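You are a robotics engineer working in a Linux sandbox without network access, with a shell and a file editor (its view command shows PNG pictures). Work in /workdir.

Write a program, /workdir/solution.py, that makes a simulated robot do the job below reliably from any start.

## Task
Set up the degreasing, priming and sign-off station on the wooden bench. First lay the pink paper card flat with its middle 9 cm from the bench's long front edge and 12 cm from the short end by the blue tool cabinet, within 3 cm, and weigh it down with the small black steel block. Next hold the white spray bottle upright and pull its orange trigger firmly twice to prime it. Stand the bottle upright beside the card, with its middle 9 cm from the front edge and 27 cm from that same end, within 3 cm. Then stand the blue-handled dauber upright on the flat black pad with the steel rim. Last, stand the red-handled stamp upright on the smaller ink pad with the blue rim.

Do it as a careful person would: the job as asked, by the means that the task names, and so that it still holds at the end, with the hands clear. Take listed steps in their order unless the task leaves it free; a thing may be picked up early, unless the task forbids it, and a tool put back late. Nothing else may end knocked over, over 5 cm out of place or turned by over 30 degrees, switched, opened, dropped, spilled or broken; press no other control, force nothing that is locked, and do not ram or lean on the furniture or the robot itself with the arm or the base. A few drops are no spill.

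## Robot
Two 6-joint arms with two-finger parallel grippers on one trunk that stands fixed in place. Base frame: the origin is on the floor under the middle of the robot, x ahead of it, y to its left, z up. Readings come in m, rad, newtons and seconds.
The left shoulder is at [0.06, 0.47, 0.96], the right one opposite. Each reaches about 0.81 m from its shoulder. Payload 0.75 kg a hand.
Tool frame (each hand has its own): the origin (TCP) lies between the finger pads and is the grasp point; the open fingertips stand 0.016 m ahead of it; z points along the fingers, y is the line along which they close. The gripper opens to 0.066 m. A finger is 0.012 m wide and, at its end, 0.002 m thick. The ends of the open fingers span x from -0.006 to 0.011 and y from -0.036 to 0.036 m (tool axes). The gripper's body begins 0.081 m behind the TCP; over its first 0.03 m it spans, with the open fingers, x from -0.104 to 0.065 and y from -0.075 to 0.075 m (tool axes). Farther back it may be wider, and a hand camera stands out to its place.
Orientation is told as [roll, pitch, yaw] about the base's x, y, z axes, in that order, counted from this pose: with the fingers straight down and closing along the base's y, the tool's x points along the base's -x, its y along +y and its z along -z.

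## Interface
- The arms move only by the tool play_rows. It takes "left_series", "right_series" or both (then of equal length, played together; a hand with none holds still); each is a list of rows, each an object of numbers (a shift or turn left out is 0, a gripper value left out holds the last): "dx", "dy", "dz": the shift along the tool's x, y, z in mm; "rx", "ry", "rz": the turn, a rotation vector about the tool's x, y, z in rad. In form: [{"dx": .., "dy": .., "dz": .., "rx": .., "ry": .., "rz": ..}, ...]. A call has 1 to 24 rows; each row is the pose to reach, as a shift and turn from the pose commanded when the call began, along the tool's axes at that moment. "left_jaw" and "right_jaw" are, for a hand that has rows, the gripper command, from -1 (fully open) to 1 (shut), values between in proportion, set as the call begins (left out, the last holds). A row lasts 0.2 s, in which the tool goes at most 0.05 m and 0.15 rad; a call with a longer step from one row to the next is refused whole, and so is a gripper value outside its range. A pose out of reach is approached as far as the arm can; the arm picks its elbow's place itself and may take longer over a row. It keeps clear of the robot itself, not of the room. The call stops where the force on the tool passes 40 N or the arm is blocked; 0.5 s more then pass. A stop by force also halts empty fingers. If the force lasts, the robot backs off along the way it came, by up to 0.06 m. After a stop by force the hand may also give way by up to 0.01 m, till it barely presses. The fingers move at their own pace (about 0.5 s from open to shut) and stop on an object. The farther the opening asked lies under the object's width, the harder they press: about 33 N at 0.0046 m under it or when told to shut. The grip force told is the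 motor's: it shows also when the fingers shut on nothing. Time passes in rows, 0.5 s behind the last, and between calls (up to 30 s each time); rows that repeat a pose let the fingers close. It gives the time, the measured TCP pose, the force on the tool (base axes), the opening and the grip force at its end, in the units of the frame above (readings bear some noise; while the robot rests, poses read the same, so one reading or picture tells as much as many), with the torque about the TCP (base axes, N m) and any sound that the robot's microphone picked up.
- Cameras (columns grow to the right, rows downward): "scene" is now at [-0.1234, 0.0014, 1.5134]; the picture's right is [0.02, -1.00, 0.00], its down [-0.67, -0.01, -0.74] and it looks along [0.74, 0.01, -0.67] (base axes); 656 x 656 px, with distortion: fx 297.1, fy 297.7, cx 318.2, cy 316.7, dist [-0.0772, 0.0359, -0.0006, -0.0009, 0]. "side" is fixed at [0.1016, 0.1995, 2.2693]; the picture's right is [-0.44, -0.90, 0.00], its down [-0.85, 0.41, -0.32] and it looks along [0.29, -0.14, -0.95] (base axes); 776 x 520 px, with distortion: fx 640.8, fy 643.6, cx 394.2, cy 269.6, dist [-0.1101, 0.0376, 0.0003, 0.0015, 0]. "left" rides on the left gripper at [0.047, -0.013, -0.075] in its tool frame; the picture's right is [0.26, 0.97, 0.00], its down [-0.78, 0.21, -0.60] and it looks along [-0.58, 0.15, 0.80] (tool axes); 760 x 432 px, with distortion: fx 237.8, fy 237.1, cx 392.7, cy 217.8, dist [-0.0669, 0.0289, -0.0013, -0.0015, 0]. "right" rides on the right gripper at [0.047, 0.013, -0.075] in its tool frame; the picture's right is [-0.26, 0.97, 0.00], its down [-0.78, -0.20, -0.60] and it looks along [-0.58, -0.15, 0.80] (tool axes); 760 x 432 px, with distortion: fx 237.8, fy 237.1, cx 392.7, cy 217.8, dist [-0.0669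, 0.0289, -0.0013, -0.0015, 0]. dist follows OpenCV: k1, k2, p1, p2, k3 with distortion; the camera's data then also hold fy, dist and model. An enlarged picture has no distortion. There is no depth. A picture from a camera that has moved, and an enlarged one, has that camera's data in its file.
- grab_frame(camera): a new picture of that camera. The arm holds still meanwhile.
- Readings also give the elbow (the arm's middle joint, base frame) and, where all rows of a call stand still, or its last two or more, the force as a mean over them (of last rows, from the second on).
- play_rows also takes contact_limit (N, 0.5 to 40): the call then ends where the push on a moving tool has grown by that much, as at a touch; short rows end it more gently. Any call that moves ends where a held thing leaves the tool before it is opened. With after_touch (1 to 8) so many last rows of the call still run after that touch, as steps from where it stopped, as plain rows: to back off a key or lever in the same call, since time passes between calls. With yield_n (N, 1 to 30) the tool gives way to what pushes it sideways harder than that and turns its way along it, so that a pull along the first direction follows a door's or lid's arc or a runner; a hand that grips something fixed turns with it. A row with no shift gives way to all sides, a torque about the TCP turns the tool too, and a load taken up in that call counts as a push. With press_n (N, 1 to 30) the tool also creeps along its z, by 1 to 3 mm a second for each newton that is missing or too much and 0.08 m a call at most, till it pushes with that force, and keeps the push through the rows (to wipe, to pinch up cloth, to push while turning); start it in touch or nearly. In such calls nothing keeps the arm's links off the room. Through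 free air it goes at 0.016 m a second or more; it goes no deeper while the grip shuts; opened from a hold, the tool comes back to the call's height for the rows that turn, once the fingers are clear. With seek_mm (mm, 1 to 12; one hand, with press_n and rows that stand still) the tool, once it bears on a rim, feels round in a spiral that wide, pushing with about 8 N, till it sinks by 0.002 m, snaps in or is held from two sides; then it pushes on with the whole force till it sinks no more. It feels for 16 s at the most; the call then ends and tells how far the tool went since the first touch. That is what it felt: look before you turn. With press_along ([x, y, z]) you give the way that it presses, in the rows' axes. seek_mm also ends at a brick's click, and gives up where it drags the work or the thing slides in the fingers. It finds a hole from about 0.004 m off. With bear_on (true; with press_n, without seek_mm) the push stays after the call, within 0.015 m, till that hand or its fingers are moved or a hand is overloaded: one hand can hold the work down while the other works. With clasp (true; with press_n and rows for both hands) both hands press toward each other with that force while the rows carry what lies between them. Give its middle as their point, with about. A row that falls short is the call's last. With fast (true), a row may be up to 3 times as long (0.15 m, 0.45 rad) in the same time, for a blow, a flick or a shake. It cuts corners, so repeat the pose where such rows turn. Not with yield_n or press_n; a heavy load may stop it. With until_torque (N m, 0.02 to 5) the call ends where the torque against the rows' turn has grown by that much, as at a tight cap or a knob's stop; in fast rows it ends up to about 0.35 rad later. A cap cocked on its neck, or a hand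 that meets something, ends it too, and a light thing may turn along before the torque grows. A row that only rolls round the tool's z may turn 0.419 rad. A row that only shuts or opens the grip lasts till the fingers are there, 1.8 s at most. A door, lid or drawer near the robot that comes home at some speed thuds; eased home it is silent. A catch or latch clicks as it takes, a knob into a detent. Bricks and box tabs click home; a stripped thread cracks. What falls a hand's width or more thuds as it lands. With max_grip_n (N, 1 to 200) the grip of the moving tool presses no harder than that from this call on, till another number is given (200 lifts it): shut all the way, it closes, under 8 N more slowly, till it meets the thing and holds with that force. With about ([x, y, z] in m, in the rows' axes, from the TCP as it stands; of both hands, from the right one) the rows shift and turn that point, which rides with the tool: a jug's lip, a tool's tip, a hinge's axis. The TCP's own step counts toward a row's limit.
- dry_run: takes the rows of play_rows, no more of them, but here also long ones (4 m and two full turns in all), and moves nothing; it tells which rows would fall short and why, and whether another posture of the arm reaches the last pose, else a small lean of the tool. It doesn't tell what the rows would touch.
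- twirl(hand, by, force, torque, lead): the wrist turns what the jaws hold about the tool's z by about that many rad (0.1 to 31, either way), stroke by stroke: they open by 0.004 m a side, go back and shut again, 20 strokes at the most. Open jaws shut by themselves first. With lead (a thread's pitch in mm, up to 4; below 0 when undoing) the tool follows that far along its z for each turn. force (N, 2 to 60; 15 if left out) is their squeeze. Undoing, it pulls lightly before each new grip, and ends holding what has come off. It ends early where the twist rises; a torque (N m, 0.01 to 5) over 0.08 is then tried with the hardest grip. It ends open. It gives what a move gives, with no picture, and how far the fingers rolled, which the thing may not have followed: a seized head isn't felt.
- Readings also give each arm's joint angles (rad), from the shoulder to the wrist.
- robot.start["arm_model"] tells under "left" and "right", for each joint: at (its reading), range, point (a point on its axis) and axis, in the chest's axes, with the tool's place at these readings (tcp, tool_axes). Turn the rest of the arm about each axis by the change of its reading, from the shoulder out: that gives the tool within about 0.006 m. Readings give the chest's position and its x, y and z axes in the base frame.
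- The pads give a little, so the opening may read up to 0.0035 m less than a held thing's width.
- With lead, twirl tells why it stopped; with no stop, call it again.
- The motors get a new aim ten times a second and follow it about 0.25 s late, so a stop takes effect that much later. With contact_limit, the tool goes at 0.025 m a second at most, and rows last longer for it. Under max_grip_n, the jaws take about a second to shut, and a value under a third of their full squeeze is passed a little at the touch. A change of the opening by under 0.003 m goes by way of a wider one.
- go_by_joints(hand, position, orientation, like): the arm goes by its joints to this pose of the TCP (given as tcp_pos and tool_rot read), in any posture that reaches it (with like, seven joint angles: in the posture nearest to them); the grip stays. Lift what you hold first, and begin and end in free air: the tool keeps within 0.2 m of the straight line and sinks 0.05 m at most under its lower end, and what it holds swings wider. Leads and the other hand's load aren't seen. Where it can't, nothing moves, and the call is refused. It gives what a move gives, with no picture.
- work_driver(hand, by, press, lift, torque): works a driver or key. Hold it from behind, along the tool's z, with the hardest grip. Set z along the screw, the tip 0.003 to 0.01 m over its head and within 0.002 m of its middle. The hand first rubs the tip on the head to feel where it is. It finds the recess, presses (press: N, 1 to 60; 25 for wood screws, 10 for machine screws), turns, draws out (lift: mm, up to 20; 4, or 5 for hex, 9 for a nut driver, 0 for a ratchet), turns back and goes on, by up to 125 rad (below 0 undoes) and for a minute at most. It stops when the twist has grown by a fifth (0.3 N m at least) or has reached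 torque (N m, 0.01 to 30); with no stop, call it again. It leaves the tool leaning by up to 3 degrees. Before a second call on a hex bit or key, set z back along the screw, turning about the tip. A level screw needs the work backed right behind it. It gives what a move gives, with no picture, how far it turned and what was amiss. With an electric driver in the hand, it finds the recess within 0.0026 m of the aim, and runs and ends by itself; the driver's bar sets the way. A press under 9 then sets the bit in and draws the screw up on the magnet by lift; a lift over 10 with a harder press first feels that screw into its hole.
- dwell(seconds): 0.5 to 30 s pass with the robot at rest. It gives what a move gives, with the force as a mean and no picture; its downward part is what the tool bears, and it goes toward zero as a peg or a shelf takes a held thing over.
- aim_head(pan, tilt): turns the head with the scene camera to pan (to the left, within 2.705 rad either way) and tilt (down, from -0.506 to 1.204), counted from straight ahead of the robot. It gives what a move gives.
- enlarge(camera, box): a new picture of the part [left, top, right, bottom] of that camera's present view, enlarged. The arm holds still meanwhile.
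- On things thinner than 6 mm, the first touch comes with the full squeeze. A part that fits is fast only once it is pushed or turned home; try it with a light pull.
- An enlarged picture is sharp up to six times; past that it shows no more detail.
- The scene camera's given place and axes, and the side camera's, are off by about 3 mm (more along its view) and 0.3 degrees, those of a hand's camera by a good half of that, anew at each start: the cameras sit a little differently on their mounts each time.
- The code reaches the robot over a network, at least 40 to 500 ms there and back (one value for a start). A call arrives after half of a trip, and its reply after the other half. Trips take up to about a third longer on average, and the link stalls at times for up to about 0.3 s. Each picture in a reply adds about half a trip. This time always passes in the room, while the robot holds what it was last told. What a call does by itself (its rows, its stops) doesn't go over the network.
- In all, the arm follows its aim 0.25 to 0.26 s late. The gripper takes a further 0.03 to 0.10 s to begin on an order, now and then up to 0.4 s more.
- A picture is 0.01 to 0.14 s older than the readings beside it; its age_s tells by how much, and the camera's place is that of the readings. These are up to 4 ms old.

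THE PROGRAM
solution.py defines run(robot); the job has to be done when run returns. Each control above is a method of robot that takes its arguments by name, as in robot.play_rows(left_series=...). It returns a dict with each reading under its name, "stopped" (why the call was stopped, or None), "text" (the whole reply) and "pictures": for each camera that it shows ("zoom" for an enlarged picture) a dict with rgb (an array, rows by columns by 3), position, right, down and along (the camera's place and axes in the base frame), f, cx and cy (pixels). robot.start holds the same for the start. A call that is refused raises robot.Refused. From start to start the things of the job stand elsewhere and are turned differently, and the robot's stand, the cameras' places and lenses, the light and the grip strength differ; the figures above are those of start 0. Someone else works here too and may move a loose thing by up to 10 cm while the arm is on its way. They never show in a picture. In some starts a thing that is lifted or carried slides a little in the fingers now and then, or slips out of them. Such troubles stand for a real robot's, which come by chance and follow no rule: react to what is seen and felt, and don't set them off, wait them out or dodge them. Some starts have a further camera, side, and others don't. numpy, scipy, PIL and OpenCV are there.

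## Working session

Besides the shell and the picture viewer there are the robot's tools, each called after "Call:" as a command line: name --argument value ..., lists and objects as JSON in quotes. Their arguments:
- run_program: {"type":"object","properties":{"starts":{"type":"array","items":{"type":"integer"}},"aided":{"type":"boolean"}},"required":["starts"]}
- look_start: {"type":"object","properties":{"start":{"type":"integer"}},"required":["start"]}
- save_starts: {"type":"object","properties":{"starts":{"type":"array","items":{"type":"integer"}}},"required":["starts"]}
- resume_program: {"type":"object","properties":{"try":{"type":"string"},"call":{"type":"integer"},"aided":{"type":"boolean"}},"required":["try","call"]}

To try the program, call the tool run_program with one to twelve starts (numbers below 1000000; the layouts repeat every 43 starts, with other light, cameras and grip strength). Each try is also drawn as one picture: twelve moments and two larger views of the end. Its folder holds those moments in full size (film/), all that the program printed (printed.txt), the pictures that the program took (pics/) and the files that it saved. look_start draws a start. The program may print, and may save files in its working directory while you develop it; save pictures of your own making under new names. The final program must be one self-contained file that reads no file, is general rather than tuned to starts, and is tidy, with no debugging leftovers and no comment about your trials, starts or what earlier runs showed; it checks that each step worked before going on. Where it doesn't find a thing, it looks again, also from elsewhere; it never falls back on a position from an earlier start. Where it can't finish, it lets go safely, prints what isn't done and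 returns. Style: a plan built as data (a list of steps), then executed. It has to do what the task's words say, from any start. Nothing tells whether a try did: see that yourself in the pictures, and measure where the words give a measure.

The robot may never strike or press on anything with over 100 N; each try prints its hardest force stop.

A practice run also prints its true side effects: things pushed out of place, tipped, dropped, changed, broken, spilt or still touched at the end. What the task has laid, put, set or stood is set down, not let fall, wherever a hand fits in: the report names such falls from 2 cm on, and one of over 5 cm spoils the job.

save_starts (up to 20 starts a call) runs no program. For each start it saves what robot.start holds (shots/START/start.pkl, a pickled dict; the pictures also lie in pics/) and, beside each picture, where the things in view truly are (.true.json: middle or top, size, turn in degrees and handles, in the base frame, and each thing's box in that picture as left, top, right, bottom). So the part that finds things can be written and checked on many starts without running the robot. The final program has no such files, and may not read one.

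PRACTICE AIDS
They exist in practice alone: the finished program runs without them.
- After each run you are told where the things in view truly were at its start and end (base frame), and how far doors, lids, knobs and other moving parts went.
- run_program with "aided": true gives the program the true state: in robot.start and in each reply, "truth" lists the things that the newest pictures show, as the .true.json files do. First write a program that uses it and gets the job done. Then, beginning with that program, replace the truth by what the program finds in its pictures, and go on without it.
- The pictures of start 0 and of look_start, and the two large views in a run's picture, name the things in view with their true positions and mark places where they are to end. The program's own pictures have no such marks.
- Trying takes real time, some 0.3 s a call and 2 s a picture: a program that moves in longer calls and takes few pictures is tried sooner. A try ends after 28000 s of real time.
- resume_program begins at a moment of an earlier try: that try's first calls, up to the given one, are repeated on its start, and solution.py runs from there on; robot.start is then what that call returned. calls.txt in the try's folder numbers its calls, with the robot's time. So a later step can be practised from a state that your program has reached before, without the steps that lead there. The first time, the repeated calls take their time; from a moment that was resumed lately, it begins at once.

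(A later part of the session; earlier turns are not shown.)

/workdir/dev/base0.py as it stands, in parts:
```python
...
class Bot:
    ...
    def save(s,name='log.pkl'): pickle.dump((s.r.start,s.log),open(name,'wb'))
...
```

Call:
run_program --starts '[271,272,273,274,275,276,277,278,279,280,281,282]'

```text
start 271: the program ran to its end; ended at 301 s after 203 calls; force stops 0; side effects: none; picture: runs/069_start271/film.png
truly, at the start (base frame, m): index card middle [0.494, -0.172, 0.901], turned 180.0 degrees; fitting bench top top [0.73, 0.75, 0.9], turned -90.0 degrees; setting block middle [0.457, -0.433, 0.912], turned -118.0 degrees; spray bottle middle [0.46, -0.02, 1.035], turned 90.0 degrees; spray bottle trigger middle [0.46, -0.056, 1.125], turned to -0.0 degrees (shut 0.0, open 20.0); primer dauber middle [0.486, 0.361, 0.942], turned 172.0 degrees; primer pad middle [0.428, 0.221, 0.909], turned 102.0 degrees; rubber stamp middle [0.448, -0.344, 0.939], turned 90.0 degrees; ink pad middle [0.663, -0.192, 0.907], turned -55.0 degrees; plastic cup middle [0.5, 0.46, 0.95], turned 180.0 degrees; kitchen scale tare button middle [0.464, 0.625, 0.919], slid to -0.0 (shut 0.0, open 0.002); adhesive nozzle middle [0.64, 0.405, 0.93], turned 180.0 degrees; kitchen scale middle [0.55, 0.68, 0.909], turned -90.0 degrees; adhesive nozzle middle [0.67, 0.485, 0.93], turned 180.0 degrees; sponge middle [0.7, 0.3, 0.916]; adhesive nozzle middle [0.745, 0.43, 0.93], turned 180.0 degrees
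truly, at the end (base frame, m): index card middle [0.47, -0.331, 0.901], turned 178.0 degrees; fitting bench top top [0.73, 0.75, 0.9], turned -90.0 degrees; setting block middle [0.472, -0.329, 0.915], turned -93.0 degrees; spray bottle middle [0.472, -0.167, 1.035], turned 111.0 degrees; spray bottle trigger middle [0.485, -0.202, 1.125], turned to -0.0 degrees (shut 0.0, open 20.0); primer dauber middle [0.43, 0.219, 0.961], turned 111.0 degrees; primer pad middle [0.428, 0.221, 0.909], turned 102.0 degrees; rubber stamp middle [0.667, -0.191, 0.953], turned 99.0 degrees; ink pad middle [0.664, -0.192, 0.907], turned -55.0 degrees; kitchen scale tare button middle [0.464, 0.625, 0.919], slid to -0.0 (shut 0.0, open 0.002); plastic cup middle [0.5, 0.46, 0.95], turned 180.0 degrees; kitchen scale middle [0.55, 0.68, 0.909], turned -90.0 degrees
truly, parts that move: spray bottle trigger turns from 0 (shut) to 20 (open) degrees: -0 at the start, -0 to 20 on the way, -0 at the end; kitchen scale tare button slides from 0 (shut) to 2 (open) mm: -0 at the start, -0 to -0 on the way, -0 at the end; warming oven door turns from 0 (shut) to 110 (open) degrees: 0 at the start, 0 to 0 on the way, 0 at the end; warming oven heat dial turns from 0 (shut) to 270 (open) degrees: -0 at the start, -0 to -0 on the way, -0 at the end; right fitting bench drawer slides from 0 (shut) to 465 (open) mm: 0 at the start, 0 to 0 on the way, 0 at the end
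All steps are done.

start 272: the program ran to its end; ended at 253 s after 189 calls; force stops 0; side effects: none; picture: runs/069_start272/film.png
truly, at the start (base frame, m): index card middle [0.472, -0.143, 0.901], turned 180.0 degrees; fitting bench top top [0.73, 0.85, 0.9], turned -90.0 degrees; setting block middle [0.45, -0.328, 0.912], turned -23.0 degrees; spray bottle middle [0.436, -0.012, 1.035], turned 90.0 degrees; spray bottle trigger middle [0.436, -0.048, 1.125], turned to -0.0 degrees (shut 0.0, open 20.0); primer dauber middle [0.489, 0.313, 0.942], turned 18.0 degrees; primer pad middle [0.491, 0.157, 0.909], turned -23.0 degrees; rubber stamp middle [0.44, -0.255, 0.939], turned 70.0 degrees; ink pad middle [0.653, -0.266, 0.907], turned -167.0 degrees; warming oven door middle [0.711, -0.134, 1.215], turned to 0.0 degrees (shut 0.0, open 110.0); warming oven heat dial middle [0.694, -0.24, 0.972], turned to -0.0 degrees (shut 0.0, open 270.0)
truly, at the end (base frame, m): index card middle [0.467, -0.233, 0.901], turned -179.0 degrees; fitting bench top top [0.73, 0.85, 0.9], turned -90.0 degrees; setting block middle [0.47, -0.231, 0.915], turned -29.0 degrees; spray bottle middle [0.474, -0.081, 1.035], turned 110.0 degrees; spray bottle trigger middle [0.486, -0.115, 1.125], turned to -0.0 degrees (shut 0.0, open 20.0); primer dauber middle [0.491, 0.156, 0.961], turned -25.0 degrees; primer pad middle [0.491, 0.157, 0.909], turned -23.0 degrees; rubber stamp middle [0.646, -0.266, 0.953], turned 97.0 degrees; ink pad middle [0.653, -0.266, 0.907], turned -167.0 degrees; plastic cup middle [0.5, 0.56, 0.95], turned 180.0 degrees; kitchen scale tare button middle [0.464, 0.725, 0.919], slid to -0.0 (shut 0.0, open 0.002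); kitchen scale middle [0.55, 0.78, 0.909], turned -90.0 degrees; adhesive nozzle middle [0.64, 0.505, 0.93], turned 180.0 degrees
truly, parts that move: spray bottle trigger turns from 0 (shut) to 20 (open) degrees: -0 at the start, -0 to 20 on the way, -0 at the end; warming oven door turns from 0 (shut) to 110 (open) degrees: 0 at the start, 0 to 0 on the way, 0 at the end; warming oven heat dial turns from 0 (shut) to 270 (open) degrees: -0 at the start, -0 to -0 on the way, -0 at the end; kitchen scale tare button slides from 0 (shut) to 2 (open) mm: -0 at the start, -0 to -0 on the way, -0 at the end; right fitting bench drawer slides from 0 (shut) to 465 (open) mm: 0 at the start, 0 to 0 on the way, 0 at the end
All steps are done.

start 273: the program ran to its end; ended at 254 s after 195 calls; force stops 0; side effects: none; picture: runs/069_start273/film.png
truly, at the start (base frame, m): index card middle [0.476, -0.173, 0.901], turned -180.0 degrees; fitting bench top top [0.78, 0.8, 0.9], turned -90.0 degrees; setting block middle [0.461, -0.386, 0.912], turned 176.0 degrees; spray bottle middle [0.505, -0.059, 1.035], turned 90.0 degrees; spray bottle trigger middle [0.505, -0.095, 1.125], turned to -0.0 degrees (shut 0.0, open 20.0); primer dauber middle [0.535, 0.388, 0.942], turned -134.0 degrees; primer pad middle [0.529, 0.276, 0.909], turned 117.0 degrees; rubber stamp middle [0.579, -0.267, 0.939], turned 56.0 degrees; ink pad middle [0.689, -0.165, 0.907], turned 39.0 degrees
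truly, at the end (base frame, m): index card middle [0.521, -0.282, 0.901], turned 178.0 degrees; fitting bench top top [0.78, 0.8, 0.9], turned -90.0 degrees; setting block middle [0.524, -0.281, 0.915], turned 178.0 degrees; spray bottle middle [0.52, -0.129, 1.035], turned 90.0 degrees; spray bottle trigger middle [0.52, -0.166, 1.125], turned to -0.0 degrees (shut 0.0, open 20.0); primer dauber middle [0.528, 0.276, 0.961], turned -103.0 degrees; primer pad middle [0.529, 0.276, 0.909], turned 117.0 degrees; rubber stamp middle [0.691, -0.167, 0.953], turned 43.0 degrees; ink pad middle [0.689, -0.165, 0.907], turned 38.0 degrees; plastic cup middle [0.55, 0.51, 0.95], turned -180.0 degrees; kitchen scale tare button middle [0.514, 0.675, 0.919], slid to -0.0 (shut 0.0, open 0.002); kitchen scale middle [0.6, 0.73, 0.909], turned -90.0 degrees
truly, parts that move: spray bottle trigger turns from 0 (shut) to 20 (open) degrees: -0 at the start, -0 to 20 on the way, -0 at the end; kitchen scale tare button slides from 0 (shut) to 2 (open) mm: -0 at the start, -0 to -0 on the way, -0 at the end; warming oven heat dial turns from 0 (shut) to 270 (open) degrees: -0 at the start, -0 to -0 on the way, -0 at the end; warming oven door turns from 0 (shut) to 110 (open) degrees: 0 at the start, 0 to 0 on the way, 0 at the end; right fitting bench drawer slides from 0 (shut) to 465 (open) mm: 0 at the start, 0 to 0 on the way, 0 at the end
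All steps are done.

start 274: the program ran to its end; ended at 226 s after 172 calls; force stops 0; side effects: none; picture: runs/069_start274/film.png
truly, at the start (base frame, m): index card middle [0.43, -0.101, 0.901], turned -180.0 degrees; fitting bench top top [0.73, 0.85, 0.9], turned -90.0 degrees; setting block middle [0.462, -0.322, 0.912], turned -8.0 degrees; spray bottle middle [0.41, 0.062, 1.035], turned 90.0 degrees; spray bottle trigger middle [0.41, 0.026, 1.125], turned to -0.0 degrees (shut 0.0, open 20.0); primer dauber middle [0.519, 0.322, 0.942], turned 23.0 degrees; primer pad middle [0.445, 0.204, 0.909], turned 4.0 degrees; rubber stamp middle [0.606, -0.248, 0.939], turned -94.0 degrees; ink pad middle [0.58, -0.143, 0.907], turned 95.0 degrees; warming oven door middle [0.711, -0.134, 1.215], turned to 0.0 degrees (shut 0.0, open 110.0); warming oven heat dial middle [0.694, -0.24, 0.972], turned to -0.0 degrees (shut 0.0, open 270.0)
truly, at the end (base frame, m): index card middle [0.47, -0.23, 0.901], turned 180.0 degrees; fitting bench top top [0.73, 0.85, 0.9], turned -90.0 degrees; setting block middle [0.473, -0.229, 0.915], turned 0.0 degrees; spray bottle middle [0.473, -0.082, 1.035], turned 104.0 degrees; spray bottle trigger middle [0.482, -0.118, 1.125], turned to -0.0 degrees (shut 0.0, open 20.0); primer dauber middle [0.442, 0.201, 0.961], turned 2.0 degrees; primer pad middle [0.445, 0.204, 0.909], turned 4.0 degrees; rubber stamp middle [0.581, -0.143, 0.953], turned -100.0 degrees; ink pad middle [0.581, -0.142, 0.907], turned 95.0 degrees; plastic cup middle [0.5, 0.56, 0.95], turned -180.0 degrees; kitchen scale tare button middle [0.464, 0.725, 0.919], slid to -0.0 (shut 0.0, open 0.002); kitchen scale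 middle [0.55, 0.78, 0.909], turned -90.0 degrees; adhesive nozzle middle [0.64, 0.505, 0.93], turned -180.0 degrees
truly, parts that move: spray bottle trigger turns from 0 (shut) to 20 (open) degrees: -0 at the start, -0 to 20 on the way, -0 at the end; warming oven door turns from 0 (shut) to 110 (open) degrees: 0 at the start, 0 to 0 on the way, 0 at the end; warming oven heat dial turns from 0 (shut) to 270 (open) degrees: -0 at the start, -0 to -0 on the way, -0 at the end; kitchen scale tare button slides from 0 (shut) to 2 (open) mm: -0 at the start, -0 to -0 on the way, -0 at the end; right fitting bench drawer slides from 0 (shut) to 465 (open) mm: 0 at the start, 0 to 0 on the way, 0 at the end
All steps are done.

start 275: the program ran to its end; ended at 269 s after 192 calls; force stops 1, the hardest at 40 N; side effects: none; picture: runs/069_start275/film.png
truly, at the start (base frame, m): index card middle [0.394, 0.008, 0.901], turned 180.0 degrees; fitting bench top top [0.68, 1.0, 0.9], turned -90.0 degrees; setting block middle [0.38, -0.17, 0.912], turned 180.0 degrees; spray bottle middle [0.446, 0.17, 1.035], turned 90.0 degrees; spray bottle trigger middle [0.446, 0.134, 1.125], turned to -0.0 degrees (shut 0.0, open 20.0); primer dauber middle [0.364, 0.448, 0.942], turned 77.0 degrees; primer pad middle [0.448, 0.3, 0.909], turned -140.0 degrees; rubber stamp middle [0.591, -0.165, 0.939], turned -145.0 degrees; ink pad middle [0.563, 0.04, 0.907], turned 57.0 degrees; warming oven door middle [0.661, 0.016, 1.215], turned to 0.0 degrees (shut 0.0, open 110.0); warming oven heat dial middle [0.644, -0.09, 0.972], turned to -0.0 degrees (shut 0.0, open 270.0)
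truly, at the end (base frame, m): index card middle [0.42, -0.081, 0.901], turned -178.0 degrees; setting block middle [0.421, -0.079, 0.915], turned -177.0 degrees; spray bottle middle [0.421, 0.069, 1.035], turned 61.0 degrees; spray bottle trigger middle [0.403, 0.036, 1.125], turned to -0.0 degrees (shut 0.0, open 20.0); primer dauber middle [0.447, 0.301, 0.961], turned 38.0 degrees; primer pad middle [0.448, 0.3, 0.909], turned -140.0 degrees; rubber stamp middle [0.565, 0.041, 0.953], turned -136.0 degrees; ink pad middle [0.564, 0.04, 0.907], turned 56.0 degrees; plastic cup middle [0.45, 0.71, 0.95], turned 180.0 degrees; adhesive nozzle middle [0.59, 0.655, 0.93], turned 180.0 degrees; measuring jug middle [0.63, 0.39, 0.972], turned 20.0 degrees; kitchen scale tare button middle [0.414, 0.875, 0.919], slid to -0.0 (shut 0.0, open 0.002); sponge middle [0.65, 0.55, 0.916]
truly, parts that move: spray bottle trigger turns from 0 (shut) to 20 (open) degrees: -0 at the start, -0 to 20 on the way, -0 at the end; warming oven door turns from 0 (shut) to 110 (open) degrees: 0 at the start, 0 to 0 on the way, 0 at the end; warming oven heat dial turns from 0 (shut) to 270 (open) degrees: -0 at the start, -0 to -0 on the way, -0 at the end; kitchen scale tare button slides from 0 (shut) to 2 (open) mm: -0 at the start, -0 to -0 on the way, -0 at the end; right fitting bench drawer slides from 0 (shut) to 465 (open) mm: 0 at the start, 0 to 0 on the way, 0 at the end
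All steps are done.

start 276: the program ran to its end; ended at 376 s after 258 calls; force stops 0; side effects: none; picture: runs/069_start276/film.png
truly, at the start (base frame, m): index card middle [0.436, -0.327, 0.901], turned 180.0 degrees; fitting bench top top [0.73, 0.75, 0.9], turned -90.0 degrees; setting block middle [0.4, -0.432, 0.912], turned -89.0 degrees; spray bottle middle [0.481, -0.066, 1.035], turned 90.0 degrees; spray bottle trigger middle [0.481, -0.102, 1.125], turned to -0.0 degrees (shut 0.0, open 20.0); primer dauber middle [0.468, 0.32, 0.942], turned 175.0 degrees; primer pad middle [0.464, 0.054, 0.909], turned -168.0 degrees; rubber stamp middle [0.545, -0.389, 0.939], turned 18.0 degrees; ink pad middle [0.657, -0.312, 0.907], turned -48.0 degrees; plastic cup middle [0.5, 0.46, 0.95], turned 180.0 degrees; kitchen scale tare button middle [0.464, 0.625, 0.919], slid to -0.0 (shut 0.0, open 0.002); adhesive nozzle middle [0.64, 0.405, 0.93], turned 180.0 degrees; kitchen scale middle [0.55, 0.68, 0.909], turned -90.0 degrees; adhesive nozzle middle [0.67, 0.485, 0.93], turned 180.0 degrees; warming oven door middle [0.711, -0.234, 1.215], turned to 0.0 degrees (shut 0.0, open 110.0); warming oven heat dial middle [0.694, -0.34, 0.972], turned to -0.0 degrees (shut 0.0, open 270.0)
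truly, at the end (base frame, m): index card middle [0.473, -0.328, 0.901], turned 180.0 degrees; fitting bench top top [0.73, 0.75, 0.9], turned -90.0 degrees; setting block middle [0.476, -0.329, 0.915], turned -59.0 degrees; spray bottle middle [0.46, -0.175, 1.035], turned 112.0 degrees; spray bottle trigger middle [0.474, -0.21, 1.125], turned to -0.0 degrees (shut 0.0, open 20.0); primer dauber middle [0.466, 0.053, 0.961], turned -178.0 degrees; primer pad middle [0.464, 0.054, 0.909], turned -168.0 degrees; rubber stamp middle [0.653, -0.313, 0.953], turned 41.0 degrees; ink pad middle [0.658, -0.312, 0.907], turned -48.0 degrees; plastic cup middle [0.5, 0.46, 0.95], turned 180.0 degrees; kitchen scale tare button middle [0.464, 0.625, 0.919], slid to -0.0 (shut 0.0, open 0.002); kitchen scale middle [0.55, 0.68, 0.909], turned -90.0 degrees; adhesive nozzle middle [0.64, 0.405, 0.93], turned 180.0 degrees
truly, parts that move: spray bottle trigger turns from 0 (shut) to 20 (open) degrees: -0 at the start, -0 to 20 on the way, -0 at the end; kitchen scale tare button slides from 0 (shut) to 2 (open) mm: -0 at the start, -0 to -0 on the way, -0 at the end; warming oven door turns from 0 (shut) to 110 (open) degrees: 0 at the start, 0 to 0 on the way, 0 at the end; warming oven heat dial turns from 0 (shut) to 270 (open) degrees: -0 at the start, -0 to -0 on the way, -0 at the end; right fitting bench drawer slides from 0 (shut) to 465 (open) mm: 0 at the start, 0 to 0 on the way, 0 at the end
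All steps are done.

start 277: the program ran to its end; ended at 237 s after 160 calls; force stops 0; side effects: none; picture: runs/069_start277/film.png
truly, at the start (base frame, m): index card middle [0.434, -0.173, 0.901], turned 180.0 degrees; fitting bench top top [0.73, 0.85, 0.9], turned -90.0 degrees; setting block middle [0.419, -0.33, 0.912], turned -167.0 degrees; spray bottle middle [0.47, -0.009, 1.035], turned 90.0 degrees; spray bottle trigger middle [0.47, -0.045, 1.125], turned to -0.0 degrees (shut 0.0, open 20.0); primer dauber middle [0.557, 0.414, 0.942], turned -158.0 degrees; primer pad middle [0.462, 0.177, 0.909], turned -148.0 degrees; rubber stamp middle [0.649, -0.264, 0.939], turned 169.0 degrees; ink pad middle [0.659, -0.187, 0.907], turned 12.0 degrees; warming oven door middle [0.711, -0.134, 1.215], turned to 0.0 degrees (shut 0.0, open 110.0)
truly, at the end (base frame, m): index card middle [0.462, -0.227, 0.901], turned -178.0 degrees; fitting bench top top [0.73, 0.85, 0.9], turned -90.0 degrees; setting block middle [0.463, -0.226, 0.915], turned -178.0 degrees; spray bottle middle [0.471, -0.088, 1.035], turned 101.0 degrees; spray bottle trigger middle [0.478, -0.124, 1.125], turned to -0.0 degrees (shut 0.0, open 20.0); primer dauber middle [0.462, 0.177, 0.961], turned -148.0 degrees; primer pad middle [0.462, 0.177, 0.909], turned -148.0 degrees; rubber stamp middle [0.65, -0.188, 0.953], turned 160.0 degrees; ink pad middle [0.659, -0.187, 0.907], turned 12.0 degrees; plastic cup middle [0.5, 0.56, 0.95], turned 180.0 degrees; kitchen scale tare button middle [0.464, 0.725, 0.919], slid to -0.0 (shut 0.0, open 0.002); adhesive nozzle middle [0.64, 0.505, 0.93], turned 180.0 degrees; kitchen scale middle [0.55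, 0.78, 0.909], turned -90.0 degrees
truly, parts that move: spray bottle trigger turns from 0 (shut) to 20 (open) degrees: -0 at the start, -0 to 20 on the way, -0 at the end; warming oven door turns from 0 (shut) to 110 (open) degrees: 0 at the start, 0 to 0 on the way, 0 at the end; kitchen scale tare button slides from 0 (shut) to 2 (open) mm: -0 at the start, -0 to -0 on the way, -0 at the end; warming oven heat dial turns from 0 (shut) to 270 (open) degrees: -0 at the start, -0 to -0 on the way, -0 at the end; right fitting bench drawer slides from 0 (shut) to 465 (open) mm: 0 at the start, 0 to 0 on the way, 0 at the end
Planning anew: the card is not where it was.
All steps are done.

start 278: the program ran to its end; ended at 252 s after 204 calls; force stops 2, the hardest at 40 N; side effects: none; picture: runs/069_start278/film.png
truly, at the start (base frame, m): index card middle [0.427, -0.234, 0.901], turned 180.0 degrees; fitting bench top top [0.73, 0.85, 0.9], turned -90.0 degrees; setting block middle [0.432, -0.33, 0.912], turned 51.0 degrees; spray bottle middle [0.413, -0.063, 1.035], turned 90.0 degrees; spray bottle trigger middle [0.413, -0.099, 1.125], turned to -0.0 degrees (shut 0.0, open 20.0); primer dauber middle [0.461, 0.232, 0.942], turned 133.0 degrees; primer pad middle [0.436, 0.126, 0.909], turned -109.0 degrees; rubber stamp middle [0.66, -0.266, 0.939], turned -51.0 degrees; ink pad middle [0.615, -0.077, 0.907], turned -3.0 degrees; warming oven door middle [0.711, -0.134, 1.215], turned to 0.0 degrees (shut 0.0, open 110.0); warming oven heat dial middle [0.694, -0.24, 0.972], turned to -0.0 degrees (shut 0.0, open 270.0)
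truly, at the end (base frame, m): index card middle [0.47, -0.226, 0.901], turned -179.0 degrees; fitting bench top top [0.73, 0.85, 0.9], turned -90.0 degrees; setting block middle [0.472, -0.223, 0.915], turned 61.0 degrees; spray bottle middle [0.469, -0.083, 1.035], turned 100.0 degrees; spray bottle trigger middle [0.476, -0.119, 1.125], turned to -0.0 degrees (shut 0.0, open 20.0); primer dauber middle [0.434, 0.124, 0.961], turned 83.0 degrees; primer pad middle [0.436, 0.126, 0.909], turned -109.0 degrees; rubber stamp middle [0.618, -0.072, 0.953], turned -17.0 degrees; ink pad middle [0.615, -0.077, 0.907], turned -2.0 degrees; plastic cup middle [0.5, 0.56, 0.95], turned 180.0 degrees; kitchen scale tare button middle [0.464, 0.725, 0.919], slid to -0.0 (shut 0.0, open 0.002); kitchen scale middle [0.55, 0.78, 0.909], turned -90.0 degrees; adhesive nozzle middle [0.64, 0.505, 0.93], turned 180.0 degrees
truly, parts that move: spray bottle trigger turns from 0 (shut) to 20 (open) degrees: -0 at the start, -0 to 20 on the way, -0 at the end; warming oven door turns from 0 (shut) to 110 (open) degrees: 0 at the start, 0 to 0 on the way, 0 at the end; warming oven heat dial turns from 0 (shut) to 270 (open) degrees: -0 at the start, -0 to -0 on the way, -0 at the end; kitchen scale tare button slides from 0 (shut) to 2 (open) mm: -0 at the start, -0 to -0 on the way, -0 at the end; right fitting bench drawer slides from 0 (shut) to 465 (open) mm: 0 at the start, 0 to 0 on the way, 0 at the end
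Setback: the right arm was stopped: stopped in row 3 (right hand): the force on the tool passed its limit at 40 N (the readings are from after the stop); the commanded pose is now the measured one.
Setback: the right arm was stopped: stopped in row 3 (right hand): the force on the tool passed its limit at 40 N (the readings are from after the stop); the commanded pose is now the measured one.
All steps are done.

start 279: the program ran to its end; ended at 243 s after 208 calls; force stops 0; side effects: none; picture: runs/069_start279/film.png
truly, at the start (base frame, m): index card middle [0.47, -0.07, 0.901], turned 180.0 degrees; fitting bench top top [0.73, 0.85, 0.9], turned -90.0 degrees; setting block middle [0.449, -0.323, 0.912], turned 167.0 degrees; spray bottle middle [0.43, 0.047, 1.035], turned 90.0 degrees; spray bottle trigger middle [0.43, 0.011, 1.125], turned to -0.0 degrees (shut 0.0, open 20.0); primer dauber middle [0.425, 0.345, 0.942], turned 118.0 degrees; primer pad middle [0.512, 0.32, 0.909], turned 90.0 degrees; rubber stamp middle [0.601, -0.203, 0.939], turned 109.0 degrees; ink pad middle [0.458, -0.245, 0.907], turned -172.0 degrees; warming oven door middle [0.711, -0.134, 1.215], turned to 0.0 degrees (shut 0.0, open 110.0); warming oven heat dial middle [0.694, -0.24, 0.972], turned to -0.0 degrees (shut 0.0, open 270.0)
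truly, at the end (base frame, m): index card middle [0.47, -0.216, 0.901], turned -179.0 degrees; fitting bench top top [0.73, 0.85, 0.9], turned -90.0 degrees; setting block middle [0.471, -0.198, 0.915], turned -178.0 degrees; spray bottle middle [0.468, -0.085, 1.035], turned 100.0 degrees; spray bottle trigger middle [0.474, -0.121, 1.125], turned to -0.0 degrees (shut 0.0, open 20.0); primer dauber middle [0.511, 0.317, 0.961], turned 89.0 degrees; primer pad middle [0.512, 0.32, 0.909], turned 90.0 degrees; rubber stamp middle [0.46, -0.283, 0.954], turned 166.0 degrees; ink pad middle [0.46, -0.284, 0.908], turned 177.0 degrees; plastic cup middle [0.5, 0.56, 0.95], turned 180.0 degrees; kitchen scale tare button middle [0.464, 0.725, 0.919], slid to -0.0 (shut 0.0, open 0.002); adhesive nozzle middle [0.64, 0.505, 0.93], turned 180.0 degrees; kitchen scale middle [0.55, 0.78, 0.909], turned -90.0 degrees
truly, parts that move: spray bottle trigger turns from 0 (shut) to 20 (open) degrees: -0 at the start, -0 to 20 on the way, -0 at the end; warming oven door turns from 0 (shut) to 110 (open) degrees: 0 at the start, 0 to 0 on the way, 0 at the end; warming oven heat dial turns from 0 (shut) to 270 (open) degrees: -0 at the start, -0 to -0 on the way, -0 at the end; kitchen scale tare button slides from 0 (shut) to 2 (open) mm: -0 at the start, -0 to -0 on the way, -0 at the end; right fitting bench drawer slides from 0 (shut) to 465 (open) mm: 0 at the start, 0 to 0 on the way, 0 at the end
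All steps are done.

start 280: the program ran to its end; ended at 270 s after 202 calls; force stops 0; side effects: none; picture: runs/069_start280/film.png
truly, at the start (base frame, m): index card middle [0.483, -0.146, 0.901], turned 180.0 degrees; fitting bench top top [0.78, 0.8, 0.9], turned -90.0 degrees; setting block middle [0.521, -0.375, 0.912], turned -5.0 degrees; spray bottle middle [0.524, -0.04, 1.035], turned 90.0 degrees; spray bottle trigger middle [0.524, -0.076, 1.125], turned to -0.0 degrees (shut 0.0, open 20.0); primer dauber middle [0.518, 0.291, 0.942], turned 177.0 degrees; primer pad middle [0.546, 0.121, 0.909], turned 69.0 degrees; rubber stamp middle [0.498, -0.255, 0.939], turned -48.0 degrees; ink pad middle [0.697, -0.296, 0.907], turned 124.0 degrees; plastic cup middle [0.55, 0.51, 0.95], turned 180.0 degrees; kitchen scale tare button middle [0.514, 0.675, 0.919], slid to -0.0 (shut 0.0, open 0.002)
truly, at the end (base frame, m): index card middle [0.519, -0.278, 0.901], turned -179.0 degrees; fitting bench top top [0.78, 0.8, 0.9], turned -90.0 degrees; setting block middle [0.522, -0.279, 0.915], turned 2.0 degrees; spray bottle middle [0.532, -0.119, 1.035], turned 100.0 degrees; spray bottle trigger middle [0.539, -0.155, 1.125], turned to -0.0 degrees (shut 0.0, open 20.0); primer dauber middle [0.545, 0.118, 0.961], turned 109.0 degrees; primer pad middle [0.546, 0.121, 0.909], turned 69.0 degrees; rubber stamp middle [0.691, -0.295, 0.953], turned -115.0 degrees; ink pad middle [0.698, -0.296, 0.907], turned 124.0 degrees; plastic cup middle [0.55, 0.51, 0.95], turned 180.0 degrees; kitchen scale tare button middle [0.514, 0.675, 0.919], slid to -0.0 (shut 0.0, open 0.002)
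truly, parts that move: spray bottle trigger turns from 0 (shut) to 20 (open) degrees: -0 at the start, -0 to 20 on the way, -0 at the end; kitchen scale tare button slides from 0 (shut) to 2 (open) mm: -0 at the start, -0 to -0 on the way, -0 at the end; warming oven door turns from 0 (shut) to 110 (open) degrees: 0 at the start, 0 to 0 on the way, 0 at the end; warming oven heat dial turns from 0 (shut) to 270 (open) degrees: -0 at the start, -0 to -0 on the way, -0 at the end; right fitting bench drawer slides from 0 (shut) to 465 (open) mm: 0 at the start, 0 to 0 on the way, 0 at the end
Planning anew: the card is not where it was.
All steps are done.

start 281: the program ran to its end; ended at 249 s after 206 calls; force stops 0; side effects: none; picture: runs/069_start281/film.png
truly, at the start (base frame, m): index card middle [0.389, -0.184, 0.901], turned -180.0 degrees; fitting bench top top [0.68, 0.85, 0.9], turned -90.0 degrees; setting block middle [0.42, -0.33, 0.912], turned 143.0 degrees; spray bottle middle [0.413, -0.007, 1.035], turned 90.0 degrees; spray bottle trigger middle [0.413, -0.043, 1.125], turned to -0.0 degrees (shut 0.0, open 20.0); primer dauber middle [0.349, 0.344, 0.942], turned 124.0 degrees; primer pad middle [0.403, 0.135, 0.909], turned 78.0 degrees; rubber stamp middle [0.495, -0.222, 0.939], turned 92.0 degrees; ink pad middle [0.579, -0.118, 0.907], turned -142.0 degrees; warming oven door middle [0.661, -0.134, 1.215], turned to 0.0 degrees (shut 0.0, open 110.0); warming oven heat dial middle [0.644, -0.24, 0.972], turned to -0.0 degrees (shut 0.0, open 270.0); measuring jug middle [0.63, 0.24, 0.972], turned 20.0 degrees
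truly, at the end (base frame, m): index card middle [0.408, -0.216, 0.901], turned 179.0 degrees; fitting bench top top [0.68, 0.85, 0.9], turned -90.0 degrees; setting block middle [0.411, -0.216, 0.915], turned 151.0 degrees; spray bottle middle [0.42, -0.08, 1.035], turned 84.0 degrees; spray bottle trigger middle [0.417, -0.117, 1.125], turned to -0.0 degrees (shut 0.0, open 20.0); primer dauber middle [0.404, 0.136, 0.961], turned 64.0 degrees; primer pad middle [0.403, 0.139, 0.909], turned 79.0 degrees; rubber stamp middle [0.581, -0.116, 0.953], turned 76.0 degrees; ink pad middle [0.581, -0.117, 0.907], turned -142.0 degrees; plastic cup middle [0.45, 0.56, 0.95], turned -180.0 degrees; kitchen scale tare button middle [0.414, 0.725, 0.919], slid to -0.0 (shut 0.0, open 0.002); adhesive nozzle middle [0.59, 0.505, 0.93], turned -180.0 degrees; kitchen scale middle [0.5, 0.78, 0.909], turned -90.0 degrees; adhesive nozzle middle [0.62, 0.585, 0.93], turned -180.0 degrees
truly, parts that move: spray bottle trigger turns from 0 (shut) to 20 (open) degrees: -0 at the start, -0 to 20 on the way, -0 at the end; warming oven door turns from 0 (shut) to 110 (open) degrees: 0 at the start, 0 to 0 on the way, 0 at the end; warming oven heat dial turns from 0 (shut) to 270 (open) degrees: -0 at the start, -0 to -0 on the way, -0 at the end; kitchen scale tare button slides from 0 (shut) to 2 (open) mm: -0 at the start, -0 to -0 on the way, -0 at the end; right fitting bench drawer slides from 0 (shut) to 465 (open) mm: 0 at the start, 0 to 0 on the way, 0 at the end
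Setback: the bottle has slid down in the fingers.
All steps are done.

start 282: the program ran to its end; ended at 255 s after 194 calls; force stops 0; side effects: none; picture: runs/069_start282/film.png
truly, at the start (base frame, m): index card middle [0.486, -0.182, 0.901], turned 180.0 degrees; fitting bench top top [0.78, 0.9, 0.9], turned -90.0 degrees; setting block middle [0.48, -0.27, 0.912], turned 180.0 degrees; spray bottle middle [0.499, 0.024, 1.035], turned 90.0 degrees; spray bottle trigger middle [0.499, -0.012, 1.125], turned to -0.0 degrees (shut 0.0, open 20.0); primer dauber middle [0.48, 0.445, 0.942], turned 56.0 degrees; primer pad middle [0.528, 0.226, 0.909], turned -30.0 degrees; rubber stamp middle [0.612, -0.116, 0.939], turned -176.0 degrees; ink pad middle [0.676, -0.243, 0.907], turned -105.0 degrees
truly, at the end (base frame, m): index card middle [0.521, -0.181, 0.901], turned -179.0 degrees; fitting bench top top [0.78, 0.9, 0.9], turned -90.0 degrees; setting block middle [0.526, -0.181, 0.915], turned -178.0 degrees; spray bottle middle [0.523, -0.037, 1.035], turned 89.0 degrees; spray bottle trigger middle [0.522, -0.074, 1.125], turned to -0.0 degrees (shut 0.0, open 20.0); primer dauber middle [0.525, 0.224, 0.961], turned -22.0 degrees; primer pad middle [0.528, 0.226, 0.909], turned -30.0 degrees; rubber stamp middle [0.678, -0.243, 0.953], turned 165.0 degrees; ink pad middle [0.676, -0.243, 0.907], turned -105.0 degrees; plastic cup middle [0.55, 0.61, 0.95], turned 180.0 degrees; kitchen scale tare button middle [0.514, 0.775, 0.919], slid to -0.0 (shut 0.0, open 0.002)
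truly, parts that move: spray bottle trigger turns from 0 (shut) to 20 (open) degrees: -0 at the start, -0 to 20 on the way, -0 at the end; kitchen scale tare button slides from 0 (shut) to 2 (open) mm: -0 at the start, -0 to -0 on the way, -0 at the end; warming oven heat dial turns from 0 (shut) to 270 (open) degrees: -0 at the start, -0 to -0 on the way, -0 at the end; warming oven door turns from 0 (shut) to 110 (open) degrees: 0 at the start, 0 to 0 on the way, 0 at the end; right fitting bench drawer slides from 0 (shut) to 465 (open) mm: 0 at the start, 0 to 0 on the way, 0 at the end
All steps are done.
```

```bash
cd /workdir && md5sum solution.py && python3 - <<'E'
from PIL import Image
import glob
W=Image.new('RGB',(1200,800))
for i,r in enumerate(('068_start262','068_start264','068_start287','069_start273','069_start278','069_start282')):
    fs=sorted(glob.glob(f'runs/{r}/pics/*_zoom.png'))
    W.paste(Image.open(fs[-4]).resize((400,400)),(400*(i%3),400*(i//3)))
W.save('m.png')
E
```

```text
af0aaa2b47518e23e79ccdfe43d15352  solution.py
```

View /workdir/m.png

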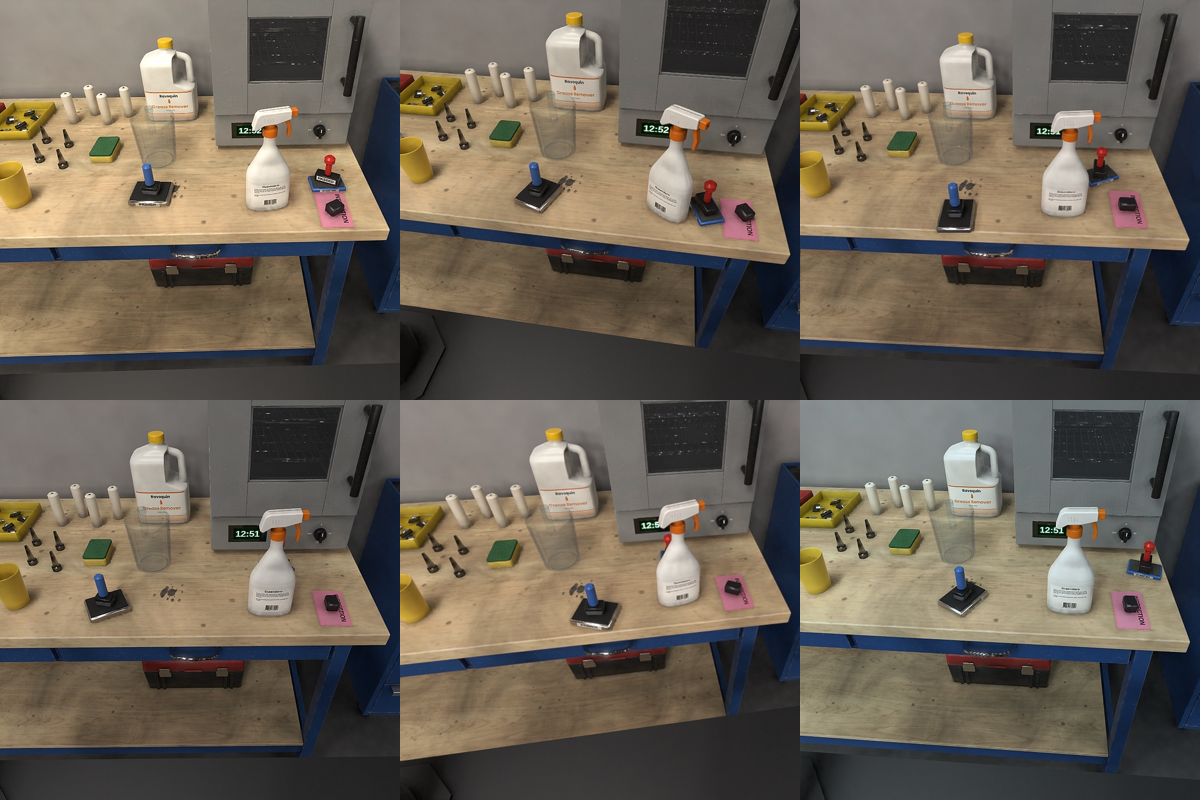

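```bash
cd /workdir && md5sum solution.py dev_bak14/clean_068.txt && wc -l solution.py && grep -nE "open\(|truth|pickle|imwrite|\.save\(|np\.load" solution.py; ls runs | tail -30; echo; cat runs/069_start278/printed.txt; echo; grep -n -i -E "stop|force" runs/069_start278/calls.txt | cut -c1-260 | head -40
```

```text
af0aaa2b47518e23e79ccdfe43d15352  solution.py
af0aaa2b47518e23e79ccdfe43d15352  dev_bak14/clean_068.txt
2074 solution.py
067_start256
067_start257
067_start258
067_start259
067_start260
067_start261
068_start262
068_start263
068_start264
068_start265
068_start266
068_start267
068_start268
068_start269
068_start270
068_start287
068_start288
068_start297
069_start271
069_start272
069_start273
069_start274
069_start275
069_start276
069_start277
069_start278
069_start279
069_start280
069_start281
069_start282

Setback: the right arm was stopped: stopped in row 3 (right hand): the force on the tool passed its limit at 40 N (the readings are from after the stop); the commanded pose is now the measured one.
Setback: the right arm was stopped: stopped in row 3 (right hand): the force on the tool passed its limit at 40 N (the readings are from after the stop); the commanded pose is now the measured one.
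All steps are done.
```

```bash
cd /workdir && ls runs/069_start278 runs/069_start278/film; ls runs/069_start278/pics | head -150; cut -c1-200 runs/069_start278/calls.txt | head -40; echo; cat runs/069_start275/printed.txt; grep -n -i -E "stop" runs/069_start275/calls.txt | cut -c1-260 | head -20
```

```text
runs/069_start278:
calls.txt
film
film.png
pics
printed.txt
solution.py

runs/069_start278/film:
00_0s.png
01_23s.png
02_41s.png
03_55s.png
04_76s.png
05_93s.png
06_115s.png
07_137s.png
08_167s.png
09_188s.png
10_221s.png
11_252s.png
000_left.json
000_left.png
000_right.json
000_right.png
000_scene.json
000_scene.png
000_side.json
000_side.png
004_zoom.json
004_zoom.png
005_zoom.json
005_zoom.png
006_zoom.json
006_zoom.png
007_zoom.json
007_zoom.png
008_zoom.json
008_zoom.png
013_right.json
013_right.png
020_right.json
020_right.png
022_right.json
022_right.png
024_right.json
024_right.png
029_right.json
029_right.png
033_right.json
033_right.png
037_right.json
037_right.png
039_right.json
039_right.png
041_right.json
041_right.png
046_right.json
046_right.png
048_right.json
048_right.png
050_right.json
050_right.png
056_right.json
056_right.png
060_left.json
060_left.png
063_left.json
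063_left.png
065_left.json
065_left.png
066_zoom.json
066_zoom.png
068_zoom.json
068_zoom.png
069_left.json
069_left.png
072_left.json
072_left.png
079_right.json
079_right.png
082_right.json
082_right.png
085_right.json
085_right.png
087_right.json
087_right.png
092_zoom.json
092_zoom.png
094_right.json
094_right.png
097_right.json
097_right.png
103_zoom.json
103_zoom.png
107_zoom.json
107_zoom.png
111_zoom.json
111_zoom.png
115_left.json
115_left.png
116_zoom.json
116_zoom.png
118_zoom.json
118_zoom.png
119_left.json
119_left.png
121_left.json
121_left.png
127_zoom.json
127_zoom.png
132_zoom.json
132_zoom.png
137_left.json
137_left.png
139_left.json
139_left.png
141_left.json
141_left.png
145_left.json
145_left.png
148_left.json
148_left.png
150_left.json
150_left.png
152_left.json
152_left.png
158_left.json
158_left.png
164_right.json
164_right.png
166_right.json
166_right.png
168_right.json
168_right.png
173_right.json
173_right.png
175_right.json
175_right.png
177_right.json
177_right.png
179_right.json
179_right.png
181_right.json
181_right.png
185_right.json
185_right.png
187_right.json
187_right.png
190_right.json
190_right.png
192_right.json
192_right.png
193_zoom.json
193_zoom.png
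199_right.json
199_right.png
202_zoom.json
202_zoom.png
203_zoom.json
203_zoom.png
205_zoom.json
205_zoom.png
206_zoom.json
206_zoom.png
209_right.json
209_right.png
211_right.json
211_right.png
213_right.json
213_right.png
1 4.8 s play_rows
2 9.0 s play_rows
3 9.1 s enlarge
4 9.2 s enlarge
5 9.4 s enlarge
6 9.5 s enlarge
7 9.6 s enlarge
8 12.0 s play_rows
9 15.6 s play_rows
10 19.0 s play_rows
11 19.1 s grab_frame
12 23.3 s play_rows
13 26.7 s play_rows
14 27.8 s play_rows
15 30.4 s play_rows
16 30.5 s grab_frame
17 32.8 s play_rows
18 32.9 s grab_frame
19 34.3 s play_rows
20 34.4 s grab_frame
21 35.6 s play_rows
22 37.4 s play_rows
23 39.1 s play_rows
24 39.1 s grab_frame
25 41.2 s play_rows
26 42.6 s play_rows
27 42.7 s grab_frame
28 44.3 s play_rows
29 49.1 s play_rows
30 49.2 s grab_frame
31 51.2 s play_rows
32 51.3 s grab_frame
33 52.7 s play_rows
34 52.8 s grab_frame
35 54.0 s play_rows
36 55.5 s play_rows
37 56.7 s play_rows
38 56.8 s grab_frame
39 58.4 s play_rows
40 58.5 s grab_frame

All steps are done.
```

View /workdir/runs/069_start278/film.png

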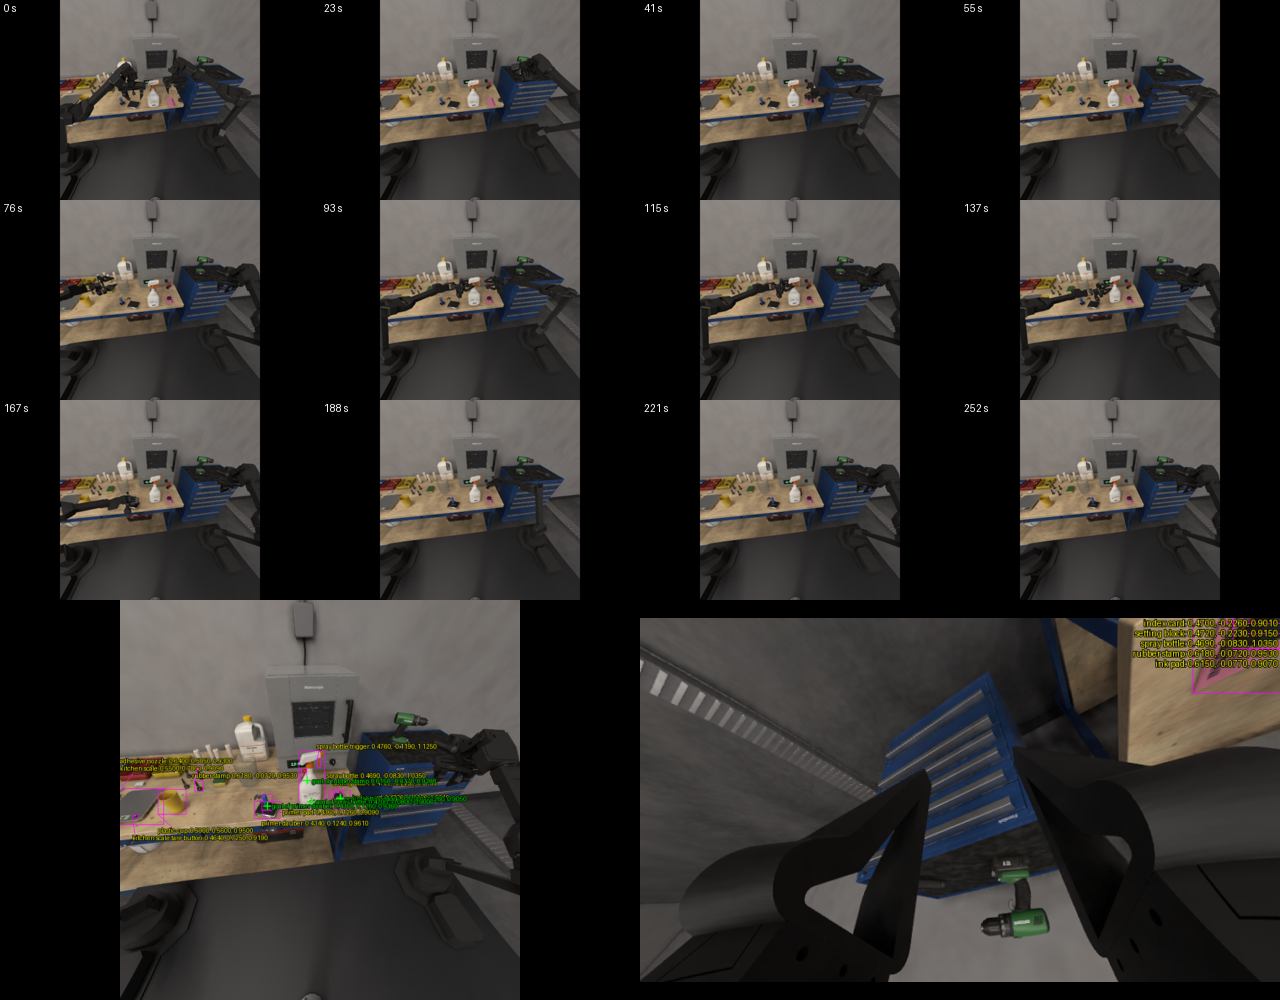

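```bash
cd /workdir && for d in runs/068_* runs/069_*; do echo "$d $(md5sum < $d/solution.py | cut -c1-8) | $(cut -c1-110 $d/printed.txt | tr '\n' '|')"; done; python3 -m py_compile solution.py && echo compiles
```

```text
runs/068_start262 af0aaa2b | Planning anew: the ink pad is not where it was.|All steps are done.|
runs/068_start263 af0aaa2b | All steps are done.|
runs/068_start264 af0aaa2b | All steps are done.|
runs/068_start265 af0aaa2b | Planning anew: the card is not where it was.|All steps are done.|
runs/068_start266 af0aaa2b | Planning anew: the card is not where it was.|All steps are done.|
runs/068_start267 af0aaa2b | All steps are done.|
runs/068_start268 af0aaa2b | All steps are done.|
runs/068_start269 af0aaa2b | All steps are done.|
runs/068_start270 af0aaa2b | All steps are done.|
runs/068_start287 af0aaa2b | All steps are done.|
runs/068_start288 af0aaa2b | All steps are done.|
runs/068_start297 af0aaa2b | All steps are done.|
runs/069_start271 af0aaa2b | All steps are done.|
runs/069_start272 af0aaa2b | All steps are done.|
runs/069_start273 af0aaa2b | All steps are done.|
runs/069_start274 af0aaa2b | All steps are done.|
runs/069_start275 af0aaa2b | All steps are done.|
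runs/069_start276 af0aaa2b | All steps are done.|
runs/069_start277 af0aaa2b | Planning anew: the card is not where it was.|All steps are done.|
runs/069_start278 af0aaa2b | Setback: the right arm was stopped: stopped in row 3 (right hand): the force on the tool passed its limit at 4|Setback: the right arm was stopped: stopped in row 3 (right hand): the force on the tool passed its limit at 4|All steps are done.|
runs/069_start279 af0aaa2b | All steps are done.|
runs/069_start280 af0aaa2b | Planning anew: the card is not where it was.|All steps are done.|
runs/069_start281 af0aaa2b | Setback: the bottle has slid down in the fingers.|All steps are done.|
runs/069_start282 af0aaa2b | All steps are done.|
compiles
```

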